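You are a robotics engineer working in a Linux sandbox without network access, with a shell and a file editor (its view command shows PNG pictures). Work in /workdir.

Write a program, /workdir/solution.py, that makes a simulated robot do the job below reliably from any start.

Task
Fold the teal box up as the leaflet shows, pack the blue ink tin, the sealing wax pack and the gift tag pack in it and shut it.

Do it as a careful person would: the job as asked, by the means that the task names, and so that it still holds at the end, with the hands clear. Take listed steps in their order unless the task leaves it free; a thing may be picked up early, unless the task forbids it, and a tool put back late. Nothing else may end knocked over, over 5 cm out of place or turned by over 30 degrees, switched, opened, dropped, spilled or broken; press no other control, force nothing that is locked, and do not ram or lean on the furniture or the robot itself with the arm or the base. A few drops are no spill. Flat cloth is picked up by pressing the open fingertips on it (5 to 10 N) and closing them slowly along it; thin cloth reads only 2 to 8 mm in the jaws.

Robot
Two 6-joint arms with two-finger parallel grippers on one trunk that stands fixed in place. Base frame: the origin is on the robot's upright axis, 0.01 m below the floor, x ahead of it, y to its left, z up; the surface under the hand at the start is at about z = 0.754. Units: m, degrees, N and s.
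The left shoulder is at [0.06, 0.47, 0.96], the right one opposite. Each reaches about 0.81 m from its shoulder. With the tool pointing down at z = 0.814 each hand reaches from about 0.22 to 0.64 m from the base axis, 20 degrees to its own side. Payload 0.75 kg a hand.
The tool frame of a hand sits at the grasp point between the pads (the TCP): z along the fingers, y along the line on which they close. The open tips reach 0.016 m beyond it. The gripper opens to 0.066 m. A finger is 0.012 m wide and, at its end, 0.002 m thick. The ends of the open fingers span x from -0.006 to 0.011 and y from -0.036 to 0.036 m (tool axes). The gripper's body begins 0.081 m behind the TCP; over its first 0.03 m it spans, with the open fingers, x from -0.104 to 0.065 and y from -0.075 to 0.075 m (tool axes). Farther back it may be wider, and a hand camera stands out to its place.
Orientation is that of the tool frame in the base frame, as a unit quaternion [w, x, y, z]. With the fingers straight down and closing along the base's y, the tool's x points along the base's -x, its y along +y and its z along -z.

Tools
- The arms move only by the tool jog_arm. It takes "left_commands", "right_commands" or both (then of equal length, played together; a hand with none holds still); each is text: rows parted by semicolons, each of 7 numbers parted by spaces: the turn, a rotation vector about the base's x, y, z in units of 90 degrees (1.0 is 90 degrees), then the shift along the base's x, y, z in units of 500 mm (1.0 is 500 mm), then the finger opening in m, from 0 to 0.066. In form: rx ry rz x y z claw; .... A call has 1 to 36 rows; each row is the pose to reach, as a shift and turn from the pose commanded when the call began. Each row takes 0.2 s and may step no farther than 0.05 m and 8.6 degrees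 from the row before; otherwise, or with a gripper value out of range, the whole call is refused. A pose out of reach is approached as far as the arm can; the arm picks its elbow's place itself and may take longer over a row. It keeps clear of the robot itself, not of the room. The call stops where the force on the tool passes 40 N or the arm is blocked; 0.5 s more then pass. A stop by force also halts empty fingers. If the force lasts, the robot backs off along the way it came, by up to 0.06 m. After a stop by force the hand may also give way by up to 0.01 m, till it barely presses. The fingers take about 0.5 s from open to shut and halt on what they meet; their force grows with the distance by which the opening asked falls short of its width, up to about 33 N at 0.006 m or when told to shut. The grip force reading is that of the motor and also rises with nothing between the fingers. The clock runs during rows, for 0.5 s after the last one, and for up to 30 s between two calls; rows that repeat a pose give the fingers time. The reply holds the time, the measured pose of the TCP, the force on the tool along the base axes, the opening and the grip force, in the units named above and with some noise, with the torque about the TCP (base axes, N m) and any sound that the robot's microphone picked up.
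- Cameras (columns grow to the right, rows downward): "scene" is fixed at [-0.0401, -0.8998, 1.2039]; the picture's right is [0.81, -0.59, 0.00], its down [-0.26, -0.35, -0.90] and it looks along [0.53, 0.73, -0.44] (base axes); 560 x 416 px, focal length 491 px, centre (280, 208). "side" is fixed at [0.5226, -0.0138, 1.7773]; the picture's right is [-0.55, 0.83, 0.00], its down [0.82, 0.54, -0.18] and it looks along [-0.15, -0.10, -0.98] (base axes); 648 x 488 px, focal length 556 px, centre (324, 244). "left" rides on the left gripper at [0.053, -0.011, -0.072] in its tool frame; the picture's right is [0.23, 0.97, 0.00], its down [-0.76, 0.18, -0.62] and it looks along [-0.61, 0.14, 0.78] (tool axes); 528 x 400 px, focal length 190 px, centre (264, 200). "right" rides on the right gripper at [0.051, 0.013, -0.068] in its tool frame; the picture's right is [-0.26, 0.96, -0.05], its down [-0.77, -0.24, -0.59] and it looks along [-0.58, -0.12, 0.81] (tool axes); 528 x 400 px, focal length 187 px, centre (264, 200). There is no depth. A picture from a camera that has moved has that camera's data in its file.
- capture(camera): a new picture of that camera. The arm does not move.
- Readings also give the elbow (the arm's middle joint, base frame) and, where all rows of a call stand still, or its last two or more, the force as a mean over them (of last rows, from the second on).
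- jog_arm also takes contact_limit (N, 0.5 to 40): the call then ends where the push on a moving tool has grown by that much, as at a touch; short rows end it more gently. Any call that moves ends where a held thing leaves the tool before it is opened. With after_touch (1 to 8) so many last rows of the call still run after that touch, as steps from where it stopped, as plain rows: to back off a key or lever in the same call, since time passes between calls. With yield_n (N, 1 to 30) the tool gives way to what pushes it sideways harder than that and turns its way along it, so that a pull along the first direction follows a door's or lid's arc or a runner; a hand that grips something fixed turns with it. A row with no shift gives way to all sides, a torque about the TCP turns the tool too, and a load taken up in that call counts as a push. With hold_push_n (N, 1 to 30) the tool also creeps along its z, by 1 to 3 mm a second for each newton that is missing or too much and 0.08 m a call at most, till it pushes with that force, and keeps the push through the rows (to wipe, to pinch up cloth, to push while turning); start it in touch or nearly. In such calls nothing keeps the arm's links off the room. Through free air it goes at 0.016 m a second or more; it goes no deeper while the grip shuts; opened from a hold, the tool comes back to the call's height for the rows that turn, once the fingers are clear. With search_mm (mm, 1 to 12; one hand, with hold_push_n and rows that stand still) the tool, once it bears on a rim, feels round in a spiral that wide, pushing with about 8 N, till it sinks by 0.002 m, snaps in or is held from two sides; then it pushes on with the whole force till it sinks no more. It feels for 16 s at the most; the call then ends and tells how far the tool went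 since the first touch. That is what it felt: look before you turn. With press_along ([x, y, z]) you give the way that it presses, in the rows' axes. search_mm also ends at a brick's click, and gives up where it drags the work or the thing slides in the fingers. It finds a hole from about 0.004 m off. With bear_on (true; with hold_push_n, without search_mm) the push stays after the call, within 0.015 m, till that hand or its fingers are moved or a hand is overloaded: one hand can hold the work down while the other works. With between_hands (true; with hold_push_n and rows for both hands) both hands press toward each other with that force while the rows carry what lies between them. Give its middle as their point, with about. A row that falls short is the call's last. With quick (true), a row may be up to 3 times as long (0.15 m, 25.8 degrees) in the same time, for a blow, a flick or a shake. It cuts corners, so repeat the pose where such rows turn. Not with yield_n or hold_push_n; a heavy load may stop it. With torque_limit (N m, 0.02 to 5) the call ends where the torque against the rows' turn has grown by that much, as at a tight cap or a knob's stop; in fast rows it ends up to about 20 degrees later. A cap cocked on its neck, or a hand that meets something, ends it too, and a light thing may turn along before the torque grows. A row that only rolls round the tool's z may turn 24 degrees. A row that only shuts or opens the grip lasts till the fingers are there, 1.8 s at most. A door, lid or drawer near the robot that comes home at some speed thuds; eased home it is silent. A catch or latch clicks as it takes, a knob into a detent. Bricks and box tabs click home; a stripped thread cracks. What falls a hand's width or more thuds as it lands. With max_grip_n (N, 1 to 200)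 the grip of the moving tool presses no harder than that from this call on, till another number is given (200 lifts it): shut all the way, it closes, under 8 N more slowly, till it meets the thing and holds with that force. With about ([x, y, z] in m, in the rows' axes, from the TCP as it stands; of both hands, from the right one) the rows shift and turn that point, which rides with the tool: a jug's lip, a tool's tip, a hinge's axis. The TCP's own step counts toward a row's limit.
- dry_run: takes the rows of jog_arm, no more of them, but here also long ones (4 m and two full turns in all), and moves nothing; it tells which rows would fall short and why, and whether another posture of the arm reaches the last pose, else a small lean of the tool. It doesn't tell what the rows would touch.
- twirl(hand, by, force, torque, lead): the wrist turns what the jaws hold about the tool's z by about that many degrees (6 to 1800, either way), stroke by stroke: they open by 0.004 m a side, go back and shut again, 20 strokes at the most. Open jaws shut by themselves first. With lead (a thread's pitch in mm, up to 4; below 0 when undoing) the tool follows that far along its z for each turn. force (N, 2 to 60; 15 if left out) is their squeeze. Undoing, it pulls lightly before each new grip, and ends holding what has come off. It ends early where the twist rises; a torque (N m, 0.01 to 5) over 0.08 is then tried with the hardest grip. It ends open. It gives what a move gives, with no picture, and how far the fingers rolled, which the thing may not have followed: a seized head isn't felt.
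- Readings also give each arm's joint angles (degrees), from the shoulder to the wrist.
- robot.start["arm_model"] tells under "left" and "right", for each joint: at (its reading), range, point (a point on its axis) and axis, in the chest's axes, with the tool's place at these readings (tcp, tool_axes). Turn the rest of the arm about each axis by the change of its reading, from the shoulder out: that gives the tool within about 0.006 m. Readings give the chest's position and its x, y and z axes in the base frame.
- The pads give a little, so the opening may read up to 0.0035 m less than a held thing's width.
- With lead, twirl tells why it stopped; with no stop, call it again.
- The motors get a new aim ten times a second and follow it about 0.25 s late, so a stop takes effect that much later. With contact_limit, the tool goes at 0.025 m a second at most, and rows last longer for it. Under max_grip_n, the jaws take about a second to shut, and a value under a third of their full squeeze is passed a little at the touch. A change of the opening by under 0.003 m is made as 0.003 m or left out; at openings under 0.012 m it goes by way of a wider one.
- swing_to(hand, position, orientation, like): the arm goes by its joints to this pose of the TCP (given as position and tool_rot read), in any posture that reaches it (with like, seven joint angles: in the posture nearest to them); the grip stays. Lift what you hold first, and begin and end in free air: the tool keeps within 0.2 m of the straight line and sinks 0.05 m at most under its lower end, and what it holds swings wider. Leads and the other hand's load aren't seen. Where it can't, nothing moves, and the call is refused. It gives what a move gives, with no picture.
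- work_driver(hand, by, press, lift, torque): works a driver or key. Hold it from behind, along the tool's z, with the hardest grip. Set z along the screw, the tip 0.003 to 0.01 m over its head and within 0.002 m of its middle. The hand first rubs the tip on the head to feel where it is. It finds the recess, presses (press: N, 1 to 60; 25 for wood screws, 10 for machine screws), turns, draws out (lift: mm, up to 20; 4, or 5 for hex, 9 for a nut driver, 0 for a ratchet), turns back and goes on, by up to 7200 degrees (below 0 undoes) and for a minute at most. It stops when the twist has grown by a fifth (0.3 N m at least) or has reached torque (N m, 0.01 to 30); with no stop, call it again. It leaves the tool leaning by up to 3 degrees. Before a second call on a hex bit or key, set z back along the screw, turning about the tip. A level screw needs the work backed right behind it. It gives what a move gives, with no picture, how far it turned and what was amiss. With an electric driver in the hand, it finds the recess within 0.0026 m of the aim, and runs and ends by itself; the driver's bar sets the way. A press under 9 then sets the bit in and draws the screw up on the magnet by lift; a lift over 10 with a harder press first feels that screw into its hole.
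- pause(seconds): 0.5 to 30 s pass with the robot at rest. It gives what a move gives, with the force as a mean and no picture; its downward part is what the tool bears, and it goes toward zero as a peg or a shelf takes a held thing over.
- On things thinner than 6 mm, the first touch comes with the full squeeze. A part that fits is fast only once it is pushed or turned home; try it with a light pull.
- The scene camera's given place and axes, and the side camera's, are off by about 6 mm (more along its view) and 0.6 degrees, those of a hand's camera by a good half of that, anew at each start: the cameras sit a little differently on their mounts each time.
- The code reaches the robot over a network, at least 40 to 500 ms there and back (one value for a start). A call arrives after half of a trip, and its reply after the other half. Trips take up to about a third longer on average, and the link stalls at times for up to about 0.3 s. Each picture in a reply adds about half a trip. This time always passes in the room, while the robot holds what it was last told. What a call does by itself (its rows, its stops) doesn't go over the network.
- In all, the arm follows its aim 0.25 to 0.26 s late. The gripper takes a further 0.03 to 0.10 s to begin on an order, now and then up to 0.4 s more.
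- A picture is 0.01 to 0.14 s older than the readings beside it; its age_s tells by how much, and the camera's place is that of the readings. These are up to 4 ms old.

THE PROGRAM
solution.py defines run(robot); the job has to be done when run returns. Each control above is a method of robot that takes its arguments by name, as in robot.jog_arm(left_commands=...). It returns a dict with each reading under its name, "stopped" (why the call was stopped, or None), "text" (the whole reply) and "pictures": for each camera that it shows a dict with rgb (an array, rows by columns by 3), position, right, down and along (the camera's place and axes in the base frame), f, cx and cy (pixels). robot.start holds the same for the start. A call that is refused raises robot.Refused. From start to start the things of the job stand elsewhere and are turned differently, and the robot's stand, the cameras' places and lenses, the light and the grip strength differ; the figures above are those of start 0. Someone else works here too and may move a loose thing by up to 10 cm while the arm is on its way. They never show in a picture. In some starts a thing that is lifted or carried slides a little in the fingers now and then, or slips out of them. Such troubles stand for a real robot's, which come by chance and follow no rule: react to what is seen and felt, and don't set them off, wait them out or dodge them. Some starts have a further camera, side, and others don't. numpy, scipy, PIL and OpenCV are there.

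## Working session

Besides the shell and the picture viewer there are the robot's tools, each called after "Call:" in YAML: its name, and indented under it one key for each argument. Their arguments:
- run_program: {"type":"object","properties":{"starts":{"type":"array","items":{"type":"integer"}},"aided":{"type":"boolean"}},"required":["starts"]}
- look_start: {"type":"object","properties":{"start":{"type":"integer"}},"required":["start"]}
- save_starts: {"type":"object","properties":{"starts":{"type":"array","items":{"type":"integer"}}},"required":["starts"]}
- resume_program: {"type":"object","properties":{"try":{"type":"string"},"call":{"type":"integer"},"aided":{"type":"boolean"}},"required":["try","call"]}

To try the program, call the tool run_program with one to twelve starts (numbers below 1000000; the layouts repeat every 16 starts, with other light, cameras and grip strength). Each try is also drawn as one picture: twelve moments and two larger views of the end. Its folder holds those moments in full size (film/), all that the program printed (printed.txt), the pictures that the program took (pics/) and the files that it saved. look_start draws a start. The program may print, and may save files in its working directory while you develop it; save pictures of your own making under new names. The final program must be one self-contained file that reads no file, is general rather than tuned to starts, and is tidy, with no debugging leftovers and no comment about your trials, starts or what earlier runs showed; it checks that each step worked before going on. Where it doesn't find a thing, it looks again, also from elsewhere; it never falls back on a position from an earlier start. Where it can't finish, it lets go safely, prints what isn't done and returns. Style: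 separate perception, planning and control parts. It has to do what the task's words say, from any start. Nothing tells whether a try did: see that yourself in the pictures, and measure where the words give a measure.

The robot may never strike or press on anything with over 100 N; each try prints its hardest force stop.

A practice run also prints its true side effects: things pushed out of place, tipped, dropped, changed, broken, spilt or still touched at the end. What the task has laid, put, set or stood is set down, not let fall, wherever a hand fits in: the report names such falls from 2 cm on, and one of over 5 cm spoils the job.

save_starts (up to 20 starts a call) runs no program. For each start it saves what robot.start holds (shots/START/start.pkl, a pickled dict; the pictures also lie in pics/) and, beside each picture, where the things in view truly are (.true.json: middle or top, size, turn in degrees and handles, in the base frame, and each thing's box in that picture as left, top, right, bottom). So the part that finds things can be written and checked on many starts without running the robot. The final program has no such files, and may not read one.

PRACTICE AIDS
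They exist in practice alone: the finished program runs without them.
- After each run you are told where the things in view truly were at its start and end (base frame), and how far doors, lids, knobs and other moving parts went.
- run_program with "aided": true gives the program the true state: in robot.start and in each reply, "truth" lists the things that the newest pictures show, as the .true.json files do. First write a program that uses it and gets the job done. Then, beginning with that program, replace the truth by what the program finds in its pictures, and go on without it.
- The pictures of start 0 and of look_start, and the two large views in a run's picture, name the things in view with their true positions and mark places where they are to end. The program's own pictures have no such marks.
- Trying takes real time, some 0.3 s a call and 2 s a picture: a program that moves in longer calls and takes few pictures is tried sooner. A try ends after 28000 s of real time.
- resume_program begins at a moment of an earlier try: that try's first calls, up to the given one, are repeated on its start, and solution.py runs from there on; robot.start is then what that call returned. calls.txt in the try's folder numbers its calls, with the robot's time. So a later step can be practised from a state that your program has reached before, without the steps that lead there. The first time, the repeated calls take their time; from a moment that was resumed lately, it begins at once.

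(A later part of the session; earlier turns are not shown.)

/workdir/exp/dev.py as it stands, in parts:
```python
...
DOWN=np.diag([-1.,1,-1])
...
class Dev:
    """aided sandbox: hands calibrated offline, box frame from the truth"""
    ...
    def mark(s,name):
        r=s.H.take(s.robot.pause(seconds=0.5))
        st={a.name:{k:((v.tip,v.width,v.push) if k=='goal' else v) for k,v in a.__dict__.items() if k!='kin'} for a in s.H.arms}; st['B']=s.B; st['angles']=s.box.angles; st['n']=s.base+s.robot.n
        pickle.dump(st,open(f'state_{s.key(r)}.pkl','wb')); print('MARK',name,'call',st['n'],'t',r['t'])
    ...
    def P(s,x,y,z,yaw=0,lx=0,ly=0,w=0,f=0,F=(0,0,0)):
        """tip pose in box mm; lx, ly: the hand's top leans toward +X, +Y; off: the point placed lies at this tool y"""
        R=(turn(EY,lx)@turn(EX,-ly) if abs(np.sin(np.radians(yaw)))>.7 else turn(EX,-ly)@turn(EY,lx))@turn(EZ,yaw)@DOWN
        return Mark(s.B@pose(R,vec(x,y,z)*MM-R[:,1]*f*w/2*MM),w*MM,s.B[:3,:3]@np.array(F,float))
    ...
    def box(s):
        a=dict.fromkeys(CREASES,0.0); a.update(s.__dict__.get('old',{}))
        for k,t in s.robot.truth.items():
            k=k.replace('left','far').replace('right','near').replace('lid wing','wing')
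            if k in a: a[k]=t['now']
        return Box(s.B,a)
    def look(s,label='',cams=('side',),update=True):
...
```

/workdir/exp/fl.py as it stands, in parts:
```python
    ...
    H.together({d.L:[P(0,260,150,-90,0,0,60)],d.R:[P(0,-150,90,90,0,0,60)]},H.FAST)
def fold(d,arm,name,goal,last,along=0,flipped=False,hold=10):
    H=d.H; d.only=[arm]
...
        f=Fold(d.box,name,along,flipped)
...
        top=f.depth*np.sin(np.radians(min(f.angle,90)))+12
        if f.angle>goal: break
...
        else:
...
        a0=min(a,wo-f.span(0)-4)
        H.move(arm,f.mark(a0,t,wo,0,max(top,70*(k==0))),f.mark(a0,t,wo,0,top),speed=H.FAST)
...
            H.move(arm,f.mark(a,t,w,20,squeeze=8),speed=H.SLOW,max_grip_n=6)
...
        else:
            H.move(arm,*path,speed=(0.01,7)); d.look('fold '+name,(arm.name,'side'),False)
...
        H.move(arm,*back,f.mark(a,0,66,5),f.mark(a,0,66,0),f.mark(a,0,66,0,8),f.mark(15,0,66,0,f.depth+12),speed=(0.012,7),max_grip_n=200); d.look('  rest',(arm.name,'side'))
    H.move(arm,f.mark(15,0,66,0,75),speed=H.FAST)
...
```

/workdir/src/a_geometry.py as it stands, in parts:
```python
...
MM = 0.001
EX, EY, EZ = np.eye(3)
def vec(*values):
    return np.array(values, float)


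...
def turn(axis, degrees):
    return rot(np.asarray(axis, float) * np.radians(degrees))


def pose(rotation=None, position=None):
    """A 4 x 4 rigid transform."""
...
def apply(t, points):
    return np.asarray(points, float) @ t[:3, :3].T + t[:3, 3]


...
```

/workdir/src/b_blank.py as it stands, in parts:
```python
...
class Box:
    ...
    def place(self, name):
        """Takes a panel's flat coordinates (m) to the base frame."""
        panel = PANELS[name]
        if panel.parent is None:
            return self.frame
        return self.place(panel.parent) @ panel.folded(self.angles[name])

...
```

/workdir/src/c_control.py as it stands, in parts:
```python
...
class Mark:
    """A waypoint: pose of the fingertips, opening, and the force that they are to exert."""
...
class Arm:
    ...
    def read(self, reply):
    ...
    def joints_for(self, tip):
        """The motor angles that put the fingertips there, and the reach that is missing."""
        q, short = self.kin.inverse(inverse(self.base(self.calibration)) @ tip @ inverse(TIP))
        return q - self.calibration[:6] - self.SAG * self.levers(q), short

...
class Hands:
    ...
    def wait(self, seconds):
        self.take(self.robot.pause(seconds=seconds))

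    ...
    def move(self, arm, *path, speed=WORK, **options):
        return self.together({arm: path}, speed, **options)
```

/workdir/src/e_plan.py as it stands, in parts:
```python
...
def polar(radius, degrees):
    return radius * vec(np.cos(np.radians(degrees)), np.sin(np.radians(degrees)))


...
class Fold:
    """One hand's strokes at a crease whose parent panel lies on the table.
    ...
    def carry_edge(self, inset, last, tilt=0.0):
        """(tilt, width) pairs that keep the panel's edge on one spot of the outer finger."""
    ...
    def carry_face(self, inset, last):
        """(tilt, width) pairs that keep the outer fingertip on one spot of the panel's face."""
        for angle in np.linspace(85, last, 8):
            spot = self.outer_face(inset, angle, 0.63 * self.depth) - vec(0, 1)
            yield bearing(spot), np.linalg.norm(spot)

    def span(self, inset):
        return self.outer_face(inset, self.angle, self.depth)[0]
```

Call:
run_program:
  starts: [1]
  aided: true

```text
start 1: the program ran to its end; ended at 115 s after 74 calls; force stops 0; side effects: none; picture: runs/027_start1/film.png
truly, at the start (base frame, m): teal box middle [0.333, -0.059, 0.753], turned -173.0 degrees; blue ink tin middle [0.344, 0.212, 0.765], turned 32.0 degrees; teal box inside top [0.333, -0.061, 0.755], turned -173.0 degrees; sealing wax pack middle [0.328, 0.29, 0.766], turned -6.0 degrees; gift tag pack middle [0.337, 0.364, 0.764], turned 171.0 degrees; teal box front wall middle [0.32, 0.048, 0.753], turned to -0.0 degrees (shut 90.0, open 0.0); teal box wall top middle [0.317, 0.078, 0.753], turned to -0.0 degrees (shut 90.0, open 0.0); teal box left front ear middle [0.44, 0.062, 0.753], turned to -0.0 degrees (shut 90.0,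 open 0.0); teal box inner wall middle [0.313, 0.107, 0.753], turned to -0.0 degrees (shut 90.0, open 0.0); teal box left side middle [0.453, -0.045, 0.753], turned to 0.0 degrees (shut 90.0, open 0.0); teal box right front ear middle [0.201, 0.033, 0.753], turned to -0.0 degrees (shut 90.0, open 0.0); teal box right side middle [0.213, -0.073, 0.753], turned to 0.0 degrees (shut 90.0, open 0.0); teal box back wall middle [0.346, -0.167, 0.753], turned to -0.0 degrees (shut 90.0, open 0.0); teal box left back ear middle [0.465, -0.152, 0.753], turned to 0.0 degrees (shut 90.0, open 0.0); teal box right back ear middle [0.226, -0.18, 0.753], turned to 0.0 degrees (shut 90.0, open 0.0); picking tray middle [0.342, 0.292, 0.758], turned -7.0 degrees
truly, at the end (base frame, m): teal box middle [0.38, -0.116, 0.753], turned 179.0 degrees; blue ink tin middle [0.344, 0.212, 0.765], turned 32.0 degrees; teal box inside top [0.38, -0.118, 0.755], turned 179.0 degrees; sealing wax pack middle [0.328, 0.29, 0.766], turned -6.0 degrees; gift tag pack middle [0.337, 0.364, 0.764], turned 171.0 degrees; teal box lid flap middle [0.372, -0.425, 0.76], turned to 16.4 degrees (shut 90.0, open 0.0); teal box lid middle [0.375, -0.328, 0.753], turned to 0.0 degrees (shut 90.0, open 0.0); teal box left lid wing middle [0.484, -0.333, 0.759], turned to 14.8 degrees (shut 90.0, open 0.0); teal box right lid wing middle [0.266, -0.328, 0.759], turned to 17.3 degrees (shut 90.0, open 0.0); teal box inner wall middle [0.384, 0.051, 0.753], turned to 0.0 degrees (shut 90.0, open 0.0); teal box wall top middle [0.383, 0.022, 0.753], turned to -0.0 degrees (shut 90.0, open 0.0); teal box front wall middle [0.382, -0.008, 0.753], turned to 0.1 degrees (shut 90.0, open 0.0); teal box back wall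 middle [0.377, -0.225, 0.753], turned to -0.0 degrees (shut 90.0, open 0.0); picking tray middle [0.342, 0.292, 0.758], turned -7.0 degrees; teal box right front ear middle [0.263, -0.006, 0.76], turned to 0.0 degrees (shut 90.0, open 0.0); teal box left back ear middle [0.498, -0.227, 0.753], turned to 0.0 degrees (shut 90.0, open 0.0)
truly, parts that move: teal box front wall turns from 90 (shut) to 0 (open) degrees: -0 at the start, -0 to 0.1 on the way, 0.1 at the end; teal box wall top turns from 90 (shut) to 0 (open) degrees: -0 at the start, -0 to -0 on the way, -0 at the end; teal box left front ear turns from 90 (shut) to 0 (open) degrees: -0 at the start, -0 to 0.1 on the way, 0.1 at the end; teal box inner wall turns from 90 (shut) to 0 (open) degrees: -0 at the start, -0 to -0 on the way, 0 at the end; teal box left side turns from 90 (shut) to 0 (open) degrees: 0 at the start, 0 to 7 on the way, 0.1 at the end; teal box right front ear turns from 90 (shut) to 0 (open) degrees: -0 at the start, -0 to -0 on the way, 0 at the end; teal box right side turns from 90 (shut) to 0 (open) degrees: 0 at the start, 0 to 39 on the way, 14.8 at the end; teal box back wall turns from 90 (shut) to 0 (open) degrees: -0 at the start, -0 to -0 on the way, -0 at the end
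6 dragged  | box -8 5 -0.0  | l e 1 -1 1 w60 g0 F 0 0 -4 | r e -0 -0 0 w60 g0 F -1 0 -4
MARK dragged call 8 t 16.2
12 near side  | box -1 0 -0.3  | r e -2 -1 -0 w60 g13 F -5 -6 26
15  6 RS=7 | box -0 0 -0.3  | r e -1 -2 -0 w60 g13 F -6 -7 30
18  36 RS=39 | box -0 0 0.0  | r e -3 -1 -3 w54 g7 F -7 -6 28
21   rest RS=15 | box 5 1 -0.4  | r e 1 0 1 w66 g0 F 0 0 -5
25 near wing  | box -1 0 -0.4  | r e -2 -1 0 w57 g6 F -5 -1 22
28  6 RW=8 | box -1 0 -0.4  | r e -2 -1 -0 w57 g12 F -7 -5 30
31  36 RW=42 | box -1 0 -0.4  | r e -4 -2 -3 w49 g6 F -6 -2 24
34   rest RW=17 | box 4 2 0.5  | r e 1 -1 -1 w64 g0 F -0 -0 -4
38 far wing  | box 1 -0 -0.2  | r e 1 -2 -1 w58 g13 F 9 1 13
41  6 LW=8 | box 1 -0 -0.2  | r e 1 -2 -1 w58 g12 F 10 1 18
44  36 LW=15 | box -1 0 -1.1  | r e -0 -2 -4 w49 g5 F 9 1 13
47   rest  | box -3 1 -1.1  | r e -0 1 -0 w64 g0 F 1 0 -4
51 far side  | box 0 0 -0.0  | r e 0 -0 -0 w62 g7 F 3 -1 14
54  6 LS=7 | box -0 0 -0.2  | r e -0 -0 -1 w62 g13 F 9 5 20
57  36 LS=0 | box -5 -1 -0.6  | r e -0 -3 -5 w50 g0 F 8 6 17
60   rest  | box -8 -1 -0.2  | r e 1 2 1 w66 g0 F -1 1 -3
64 lid flap  | box 0 -1 -0.1  | r e -1 -2 -1 w56 g13 F -2 -1 21
67  6 FL=7 | box 0 -1 -0.1  | r e -1 -3 -1 w55 g12 F -3 -2 29
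70  36 FL=41 | box 0 -1 -0.1  | r e -0 -4 -3 w48 g6 F 0 -4 21
73   rest FL=16 | box -0 5 -0.1  | r e 0 0 -1 w66 g0 F -0 0 -4
MARK all call 74 t 114.6
```

```bash
cd /workdir
python3 - <<'E'
s=open('/workdir/exp/fl.py').read()
a=s.index('def fold(')
s=s[:a]+'''def fold(d,arm,name,goal,last,along=0,flipped=False,hold=10):
    H=d.H; d.only=[arm]
    flipped=min((False,True),key=lambda fl:abs(arm.joints_for(Fold(d.box,name,along,fl).mark(20,20,50).tip)[0][5]-arm.q[5]*.3))
    for k in range(8):
        f=Fold(d.box,name,along,flipped)
        if name=='inner wall': f.angle+=d.box.angles['wall top']
        top=f.depth*np.sin(np.radians(min(f.angle,90)))+12
        if f.angle>goal: break
        if f.angle<20: a=min(14,63-f.depth); wo=min(66,f.span(a)+5); t=-np.degrees(2.9/f.span(a))
        elif f.angle<55:
            a=min(24,63-f.span(0)); wo=min(66,f.span(a)+6); t=0
            path=[f.mark(a,*p) for p in f.carry_edge(a,min(120,f.angle+75))]; back=path[:3:-1]
        else:
            a=min(f.depth-4,68-f.span(0)); wo=66; t=0
            path=[f.mark(a,15,min(66,a+24))]+[f.mark(a,*p) for p in f.carry_face(a,last)]; back=path[::-1]
        a0=min(a,wo-f.span(0)-4)
        H.move(arm,f.mark(a0,t,wo,0,max(top,70*(k==0))),f.mark(a0,t,wo,0,top),speed=H.FAST)
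        H.move(arm,f.mark(a0,t,wo,0,max(top-20,4)),f.mark((a0+a)/2,t,wo,0,2),f.mark(a,t,wo,0),f.mark(a,t,wo))
        if f.angle<20:
            w=f.span(a); tw=list(f.carry_edge(a,f.angle+min(last,52),t))
            H.move(arm,f.mark(a,t,w,20,squeeze=8),speed=H.SLOW,max_grip_n=6)
            H.move(arm,f.mark(a,t+4,w,26,squeeze=8),speed=H.SLOW); F=np.clip(26+27-arm.force[2],22,36)
            H.move(arm,f.mark(a,t+6,w,F,squeeze=12),speed=H.SLOW,max_grip_n=14)
            H.move(arm,*[f.mark(a,tt,ww-min(tt/8,4),F-tt/6,squeeze=9) for tt,ww in tw[2:]],speed=(0.01,4)); d.look('pinch '+name,(arm.name,'side'),False)
            t,w=tw[-1]; back=[f.mark(a,t,w+6,10),f.mark(a,t-20,66,10)]
        else:
            H.move(arm,*path,speed=(0.01,7)); d.look('fold '+name,(arm.name,'side'),False)
            if f.angle>=55: H.wait(hold)
        H.move(arm,*back,f.mark(a,0,66,5),f.mark(a,0,66,0),f.mark(a,0,66,0,8),f.mark(15,0,66,0,f.depth+12),speed=(0.012,7),max_grip_n=200); d.look('  rest',(arm.name,'side'))
    H.move(arm,f.mark(15,0,66,0,75),speed=H.FAST)
def pin(d,arm,x,y,lean,F=20,w=50,top=80):
    yaw=90 if arm is d.R else -90
    p=lambda z,F:d.P(x,y,z+5*abs(np.sin(np.radians(lean))),yaw,0,lean,w,F=(0,0,-F))
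    d.H.move(arm,p(top,0),p(15,0),speed=d.H.FAST); d.H.move(arm,p(3,0),p(3,F))
def unpin(d,arm,top=80):
    g=arm.goal; d.H.move(arm,Mark(g.tip,g.width),Mark(pose(None,EZ*top*MM)@g.tip,g.width),speed=(0.015,5))
def ear(d,arm,side,end,last=155,hold=8):
    H=d.H; d.only=[arm]; name=f'{side} {end} ear'; s=1 if side=='far' else -1; e=1 if end=='front' else -1
    T=d.box.place(side+' side'); yaw=90 if arm is d.R else -90
    def M(ui,v,h=35,uo=None):
        uo=max(ui+2,2) if uo is None else uo
        p=apply(T,vec(s*(94+h),e*(78.3+v),1.5-(ui+uo)/2)*MM)
        return Mark(pose(d.B[:3,:3]@turn(EZ,yaw)@DOWN,p),(uo-ui)*MM)
    def A(th):
        c=polar(38,th+90)+polar(1.5,th); return M(c[0]+np.interp(th,[70,110],[9,1.4]),c[1]+10)
    H.move(arm,M(20,45,80),M(20,45),speed=H.FAST)
    H.move(arm,*[A(t) for t in np.linspace(0,90,7)]); d.look(name+' 90',(arm.name,'side'),False)
    H.move(arm,*[A(t) for t in np.linspace(100,last,5)]); d.look('  end',(arm.name,'scene','side'),False); H.wait(hold)
    H.move(arm,*[A(t) for t in np.linspace(last,110,4)],M(-36,25,35,8),M(-36,25,80,8),speed=(0.012,5)); d.look('  rest',(arm.name,'side'))
'''
open('/workdir/exp/fl.py','w').write(s)
E
cat > exp/e13.py <<'E'
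def run(robot):
    d=Dev(robot); H=d.H; R=d.R; L=d.L; P=d.P
    fold(d,R,'lid flap',88,168)
    fold(d,R,'far wing',88,168); fold(d,R,'far side',78,142,-20); 
    fold(d,R,'near wing',88,168); fold(d,R,'near side',78,142,20); d.mark('sides')
    pin(d,L,0,110,25); ear(d,R,'far','back'); ear(d,R,'near','back'); unpin(d,L); d.mark('back ears')
    pin(d,R,0,-110,-20); ear(d,L,'far','front'); ear(d,L,'near','front'); unpin(d,R); d.mark('ears')
E
./mk e13
```

```text
(no output)
```

Call:
resume_program:
  try: "027_start1"
  call: 74
  aided: true

```text
start 1: the program crashed; ended at 375 s after 152 calls; force stops 3, the hardest at 48 N; side effects: none; picture: runs/028_start1/film.png
truly, at the start (base frame, m): teal box middle [0.333, -0.059, 0.753], turned -173.0 degrees; blue ink tin middle [0.344, 0.212, 0.765], turned 32.0 degrees; teal box inside top [0.333, -0.061, 0.755], turned -173.0 degrees; sealing wax pack middle [0.328, 0.29, 0.766], turned -6.0 degrees; gift tag pack middle [0.337, 0.364, 0.764], turned 171.0 degrees; teal box front wall middle [0.32, 0.048, 0.753], turned to -0.0 degrees (shut 90.0, open 0.0); teal box wall top middle [0.317, 0.078, 0.753], turned to -0.0 degrees (shut 90.0, open 0.0); teal box left front ear middle [0.44, 0.062, 0.753], turned to -0.0 degrees (shut 90.0, open 0.0); teal box inner wall middle [0.313, 0.107, 0.753], turned to -0.0 degrees (shut 90.0, open 0.0); teal box left side middle [0.453, -0.045, 0.753], turned to 0.0 degrees (shut 90.0, open 0.0); teal box right front ear middle [0.201, 0.033, 0.753], turned to -0.0 degrees (shut 90.0, open 0.0); teal box right side middle [0.213, -0.073, 0.753], turned to 0.0 degrees (shut 90.0, open 0.0); teal box back wall middle [0.346, -0.167, 0.753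], turned to -0.0 degrees (shut 90.0, open 0.0); teal box left back ear middle [0.465, -0.152, 0.753], turned to 0.0 degrees (shut 90.0, open 0.0); teal box right back ear middle [0.226, -0.18, 0.753], turned to 0.0 degrees (shut 90.0, open 0.0); picking tray middle [0.342, 0.292, 0.758], turned -7.0 degrees
truly, at the end (base frame, m): teal box middle [0.328, -0.088, 0.753], turned 173.0 degrees; blue ink tin middle [0.344, 0.212, 0.765], turned 32.0 degrees; teal box inside top [0.327, -0.09, 0.755], turned 173.0 degrees; sealing wax pack middle [0.328, 0.29, 0.766], turned -6.0 degrees; gift tag pack middle [0.337, 0.364, 0.764], turned 171.0 degrees; teal box right lid wing middle [0.192, -0.287, 0.759], turned to 17.3 degrees (shut 90.0, open 0.0); teal box lid middle [0.3, -0.298, 0.753], turned to -0.0 degrees (shut 90.0, open 0.0); teal box right back ear middle [0.195, -0.18, 0.76], turned to 0.0 degrees (shut 90.0, open 0.0); teal box lid flap middle [0.291, -0.371, 0.775], turned to 96.9 degrees (shut 90.0, open 0.0); teal box back wall middle [0.314, -0.196, 0.753], turned to 0.0 degrees (shut 90.0, open 0.0); teal box inner wall middle [0.349, 0.078, 0.753], turned to 0.0 degrees (shut 90.0, open 0.0); teal box wall top middle [0.345, 0.049, 0.753], turned to -0.0 degrees (shut 90.0, open 0.0); teal box left lid wing middle [0.388, -0.313, 0.774], turned to 90.6 degrees (shut 90.0, open 0.0); teal box left front ear middle [0.439, 0.005, 0.779], turned to -1.2 degrees (shut 90.0, open 0.0); teal box front wall middle [0.342, 0.019, 0.753], turned to 0.1 degrees (shut 90.0, open 0.0); teal box left back ear middle [0.411, -0.208, 0.779], turned to -1.2 degrees (shut 90.0, open 0.0)
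truly, parts that move: teal box front wall turns from 90 (shut) to 0 (open) degrees: -0 at the start, -0 to 0.3 on the way, 0.1 at the end; teal box wall top turns from 90 (shut) to 0 (open) degrees: -0 at the start, -0 to -0 on the way, -0 at the end; teal box left front ear turns from 90 (shut) to 0 (open) degrees: -0 at the start, -11.2 to 0.1 on the way, -1.2 at the end; teal box inner wall turns from 90 (shut) to 0 (open) degrees: -0 at the start, -0 to -0 on the way, 0 at the end; teal box left side turns from 90 (shut) to 0 (open) degrees: 0 at the start, 0 to 138.9 on the way, 81.2 at the end; teal box right front ear turns from 90 (shut) to 0 (open) degrees: -0 at the start, -0 to -0 on the way, -0 at the end; teal box right side turns from 90 (shut) to 0 (open) degrees: 0 at the start, 0 to 39 on the way, 14.8 at the end; teal box back wall turns from 90 (shut) to 0 (open) degrees: -0 at the start, -0.1 to 0.1 on the way, 0 at the end
on the tool passed its limit at 45 N (the readings are from after the stop); the commande
171   rest  | box -5 -1 0.1  | r e 2 0 0 w66 g0 F 1 0 -5
181 pinch far side  | box -2 -1 -0.8  | r e -1 -1 -1 w53 g0 F -0 0 -4 stopped in row 3 (right hand): the force on the tool passed its limit at 48 N (the readings are from after the stop); the commande stopped in row 6 (right hand): the force on the tool passed its limit at 44 N (the readings are from after the stop); the commande
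184   rest  | box -1 2 -0.5  | r e 1 0 2 w66 g0 F 1 0 -3
192 pinch far side LS=48 | box -4 0 -1.4  | r e 6 -4 -2 w49 g13 F 5 2 27
195   rest LS=20 | box -7 -1 -1.1  | r e 1 0 1 w66 g0 F 1 1 -3
200 fold far side LS=72 | box -10 -2 0.5  | r e 5 -3 2 w44 g12 F 7 4 18
203   rest LS=36 | box -11 -2 0.7  | r e 2 -1 0 w66 g0 F 0 -0 -3
208 fold far side LS=109 | box -0 -0 -0.1  | r e 3 -1 -1 w33 g0 F 3 2 21
211   rest LS=58 | box -2 -0 0.0  | r e 0 1 0 w66 g0 F -1 1 -4
216 fold far side LS=139 LFE=-10 LBE=-10 | box 0 0 -0.2  | r e 4 -1 -0 w23 g0 F 5 4 20
220   rest LS=81 LFE=-1 LBE=-1 | box -2 -1 -0.3  | r e 0 -0 1 w65 g0 F 0 1 -4
Traceback (most recent call last):
  File "solution.py", line 593, in run
    fold(d,R,'near wing',88,168); fold(d,R,'near side',78,142,20); d.mark('sides')
    ~~~~^^^^^^^^^^^^^^^^^^^^^^^^
  File "solution.py", line 560, in fold
    H.move(arm,f.mark(a,t,w,20,squeeze=8),speed=H.SLOW,max_grip_n=6)
    ~~~~~~^^^^^^^^^^^^^^^^^^^^^^^^^^^^^^^^^^^^^^^^^^^^^^^^^^^^^^^^^^
  File "solution.py", line 391, in move
    return self.together({arm: path}, speed, **options)
           ~~~~~~~~~~~~~^^^^^^^^^^^^^^^^^^^^^^^^^^^^^^^
  File "solution.py", line 381, in together
    return self.play(steps, **options)
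           ~~~~~~~~~^^^^^^^^^^^^^^^^^^
  File "solution.py", line 338, in play
    reply = self.take(self.robot.jog_arm(**text, **options))
                      ~~~~~~~~~~~~~~~~~~^^^^^^^^^^^^^^^^^^^
  File "solution.py", line 471, in g
    if self.bad>2: raise Exception([l for l in r['text'].split('\n') if 'reach' in l])
                   ^^^^^^^^^^^^^^^^^^^^^^^^^^^^^^^^^^^^^^^^^^^^^^^^^^^^^^^^^^^^^^^^^^^
Exception: ["right hand out of reach, approached as far as the arm can: row 2 (row 2: the arm would meet the robot's body; short by 0.005 m and 0.0 degrees)"]
```

```bash
cd /workdir && ls . src exp tmp runs && cat mk && cat src/a_geometry.py src/b_blank.py
```

```text
.:
__pycache__
exp
last
lib.py
mk
mont.py
pics
py
runs
shots
show.py
solution.py
src
start0
tmp

exp:
dev.py
e1.py
e10.py
e11.py
e12.py
e13.py
e14.py
e15.py
e2.py
e3.py
e4.py
e5.py
e6.py
e7.py
e8.py
e9.py
fl.py

runs:
002_start1
003_start1
003_start6
004_start13
006_start1
007_start1
008_start1
009_start1
010_start1
011_start1
012_start1
013_start1
014_start1
015_start1
016_start1
017_start1
018_start1
019_start1
020_start1
021_start1
022_start1
023_start1
024_start1
025_start1
026_start1
027_start1
028_start1

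src:
a_geometry.py
b_blank.py
c_control.py
e_plan.py

tmp:
all_left.png
all_right.png
all_scene.png
all_side.png
ba.py
ba2.py
cal.pkl
calx.pkl
fing.py
fit_1_left.png
fit_1_right.png
fit_6_left.png
fit_6_right.png
flat.py
fr.py
g.py
geo.py
kp.py
kp2.py
leaf.png
m.png
mounts.pkl
o2.py
ortho.png
ortho.py
#!/bin/bash
cd /workdir; cat src/*.py exp/dev.py exp/fl.py exp/$1.py > solution.py; python3 -m py_compile solution.py
import re

import cv2
import numpy as np
from scipy.optimize import least_squares
from scipy.spatial.transform import Rotation

# ======================================================================================
# Geometry and kinematics
# ======================================================================================

MM = 0.001
EX, EY, EZ = np.eye(3)


def vec(*values):
    return np.array(values, float)


def unit(v):
    return np.asarray(v, float) / np.linalg.norm(v)


def rot(rotvec):
    """Rotation matrix of a rotation vector (radians)."""
    return cv2.Rodrigues(np.asarray(rotvec, float))[0]


def rotvec(matrix):
    return Rotation.from_matrix(matrix).as_rotvec()


def turn(axis, degrees):
    return rot(np.asarray(axis, float) * np.radians(degrees))


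def pose(rotation=None, position=None):
    """A 4 x 4 rigid transform."""
    t = np.eye(4)
    if rotation is not None:
        t[:3, :3] = rotation
    if position is not None:
        t[:3, 3] = position
    return t


def inverse(t):
    return pose(t[:3, :3].T, -t[:3, :3].T @ t[:3, 3])


def apply(t, points):
    return np.asarray(points, float) @ t[:3, :3].T + t[:3, 3]


def between(a, b, s):
    """The pose at the fraction s of the way from a to b."""
    r = rot(s * rotvec(b[:3, :3] @ a[:3, :3].T)) @ a[:3, :3]
    return pose(r, a[:3, 3] + s * (b[:3, 3] - a[:3, 3]))


def gap(a, b):
    """Distance (m) and angle (degrees) between two poses."""
    return (np.linalg.norm(a[:3, 3] - b[:3, 3]),
            np.degrees(np.linalg.norm(rotvec(b[:3, :3] @ a[:3, :3].T))))


class Kinematics:
    """One arm: waist, shoulder, elbow, forearm roll, wrist pitch, wrist roll (radians)."""

    UPPER = vec(0.05955, 0, 0.3)
    FOREARM = 0.3
    HAND = 0.1997
    TOOL_AXES = np.array([[0, 0, 1.0], [0, 1, 0], [-1, 0, 0]])
    JOINTS = [0, 1, 3, 4, 5, 6]

    def __init__(self, model):
        self.shoulder = np.array(model["point"][1]) + vec(0, 0, 0.96)
        mirror = np.sign(model["axis"][0][2])
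        self.signs = vec(mirror, 1, 1, mirror, 1, mirror)
        self.low, self.high = np.radians(np.array(model["range"])[self.JOINTS]).T

    def from_reading(self, angles):
        return np.radians(np.array(angles)[self.JOINTS]) * self.signs

    def chain(self, q):
        """Tool pose, and a point on and the direction of each joint's axis."""
        waist = rot(EZ * q[0])
        elbow = self.shoulder + waist @ rot(EY * q[1]) @ self.UPPER
        fore = waist @ rot(EY * (q[1] + q[2] - np.pi / 2)) @ rot(EX * q[3])
        wrist = elbow + fore[:, 0] * self.FOREARM
        hand = fore @ rot(EY * q[4]) @ rot(EX * q[5])
        tool = pose(hand @ self.TOOL_AXES, wrist + hand[:, 0] * self.HAND)
        points = np.array([self.shoulder, self.shoulder, elbow, wrist, wrist, wrist])
        axes = np.array([EZ, waist[:, 1], waist[:, 1], fore[:, 0], fore[:, 1], hand[:, 0]])
        return tool, points, axes

    def forward(self, q):
        return self.chain(q)[0]

    def inverse(self, tool):
        """Joint angles (elbow up, wrist bent down) and by how much the reach falls short."""
        hand = tool[:3, :3] @ self.TOOL_AXES.T
        w = tool[:3, 3] - hand[:, 0] * self.HAND - self.shoulder
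        upper, lean = np.linalg.norm(self.UPPER), np.arctan2(self.UPPER[0], self.UPPER[2])
        far = np.linalg.norm(w)
        d = np.clip(far, 0.05, upper + self.FOREARM - 1e-4)
        bend = np.arccos((d * d - upper ** 2 - self.FOREARM ** 2) / (2 * upper * self.FOREARM))
        rise = np.arctan2(self.FOREARM * np.sin(bend), upper + self.FOREARM * np.cos(bend))
        q0 = np.arctan2(w[1], w[0])
        q1 = np.arctan2(np.hypot(w[0], w[1]), w[2]) - rise - lean
        q2 = bend + lean
        m = (rot(EZ * q0) @ rot(EY * (q1 + q2 - np.pi / 2))).T @ hand
        q = vec(q0, q1, q2, np.arctan2(m[1, 0], -m[2, 0]), np.arccos(np.clip(m[0, 0], -1, 1)),
                np.arctan2(m[0, 1], m[0, 2]))
        return q, far - d

# ======================================================================================
# The box blank (millimetres). The box frame stands on the table under the floor's middle;
# its y points to the front wall, its x to the far side wall.
# ======================================================================================

CARD = 3.0


class Panel:
    """A rigid piece of the blank: its flat outline and the crease that it hangs on."""

    def __init__(self, parent, crease, heading, depth, outline):
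        self.parent, self.depth = parent, depth
        self.outline = np.array(outline, float)
        # x runs from the crease into the flat panel, y along the crease
        self.crease = pose(turn(EZ, heading), vec(*crease, CARD / 2) * MM)

    def folded(self, angle):
        return self.crease @ pose(turn(EY, -angle)) @ inverse(self.crease)


def both_halves(half):
    return half + [(-x, y) for x, y in half[::-1]]


def make_panels():
    panels = {
        "floor": Panel(None, (0, 0), 0, 0, both_halves([(94, -81.6), (94, 81.6)])),
        "front wall": Panel("floor", (0, 81.6), 90, 52.9, both_halves([(94, 81.6), (94, 134.5)])),
        "wall top": Panel("front wall", (0, 134.5), 90, 6.8,
                          both_halves([(91, 134.5), (91, 141.3)])),
        "inner wall": Panel("wall top", (0, 141.3), 90, 50.5, both_halves(
            [(90.8, 141.3), (87.5, 191.8), (68, 191.8), (65, 194.8), (38, 194.8), (35, 191.8)])),
        "back wall": Panel("floor", (0, -81.6), -90, 53.6,
                           both_halves([(93.5, -135.2), (93.5, -81.6)])),
        "lid": Panel("back wall", (0, -135.2), -90, 153,
                     both_halves([(89.3, -288.2), (89.3, -135.2)])),
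        "lid flap": Panel("lid", (0, -288.2), -90, 43.8, both_halves([(73, -332), (83, -288.2)])),
    }
    ear = np.array([(96.8, 78.3), (145, 78.3), (144, 120), (135, 137.9), (96.8, 137.9)])
    wall = np.array([(94, -78.3), (146.5, -78.3), (146.5, 78.3), (94, 78.3)])
    wing = np.array([(89.3, -280), (133.5, -263), (133.5, -190), (129, -179), (120, -164),
                     (107, -149), (94, -140.5), (89.3, -139)])
    for side, s in (("far", 1), ("near", -1)):
        heading = 90 - 90 * s
        panels[side + " side"] = Panel("floor", (94 * s, 0), heading, 52.5, (wall * (s, 1))[::s])
        panels[side + " wing"] = Panel("lid", (89.3 * s, -222), heading, 44.2, (wing * (s, 1))[::s])
        for end, e in (("front", 1), ("back", -1)):
            panels[f"{side} {end} ear"] = Panel(side + " side", (121 * s, 78.3 * e), 90 * e, 59.6,
                                                (ear * (s, e))[::s * e])
    return panels


PANELS = make_panels()
CREASES = [name for name in PANELS if name != "floor"]


class Box:
    """Where the blank is, and how far each crease is folded (degrees)."""

    def __init__(self, frame, angles=None):
        self.frame = frame
        self.angles = dict(angles or dict.fromkeys(CREASES, 0.0))

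    def place(self, name):
        """Takes a panel's flat coordinates (m) to the base frame."""
        panel = PANELS[name]
        if panel.parent is None:
            return self.frame
        return self.place(panel.parent) @ panel.folded(self.angles[name])

    def crease(self, name):
        """The frame of a panel's crease, fixed to the panel's parent."""
        return self.place(PANELS[name].parent) @ PANELS[name].crease
```

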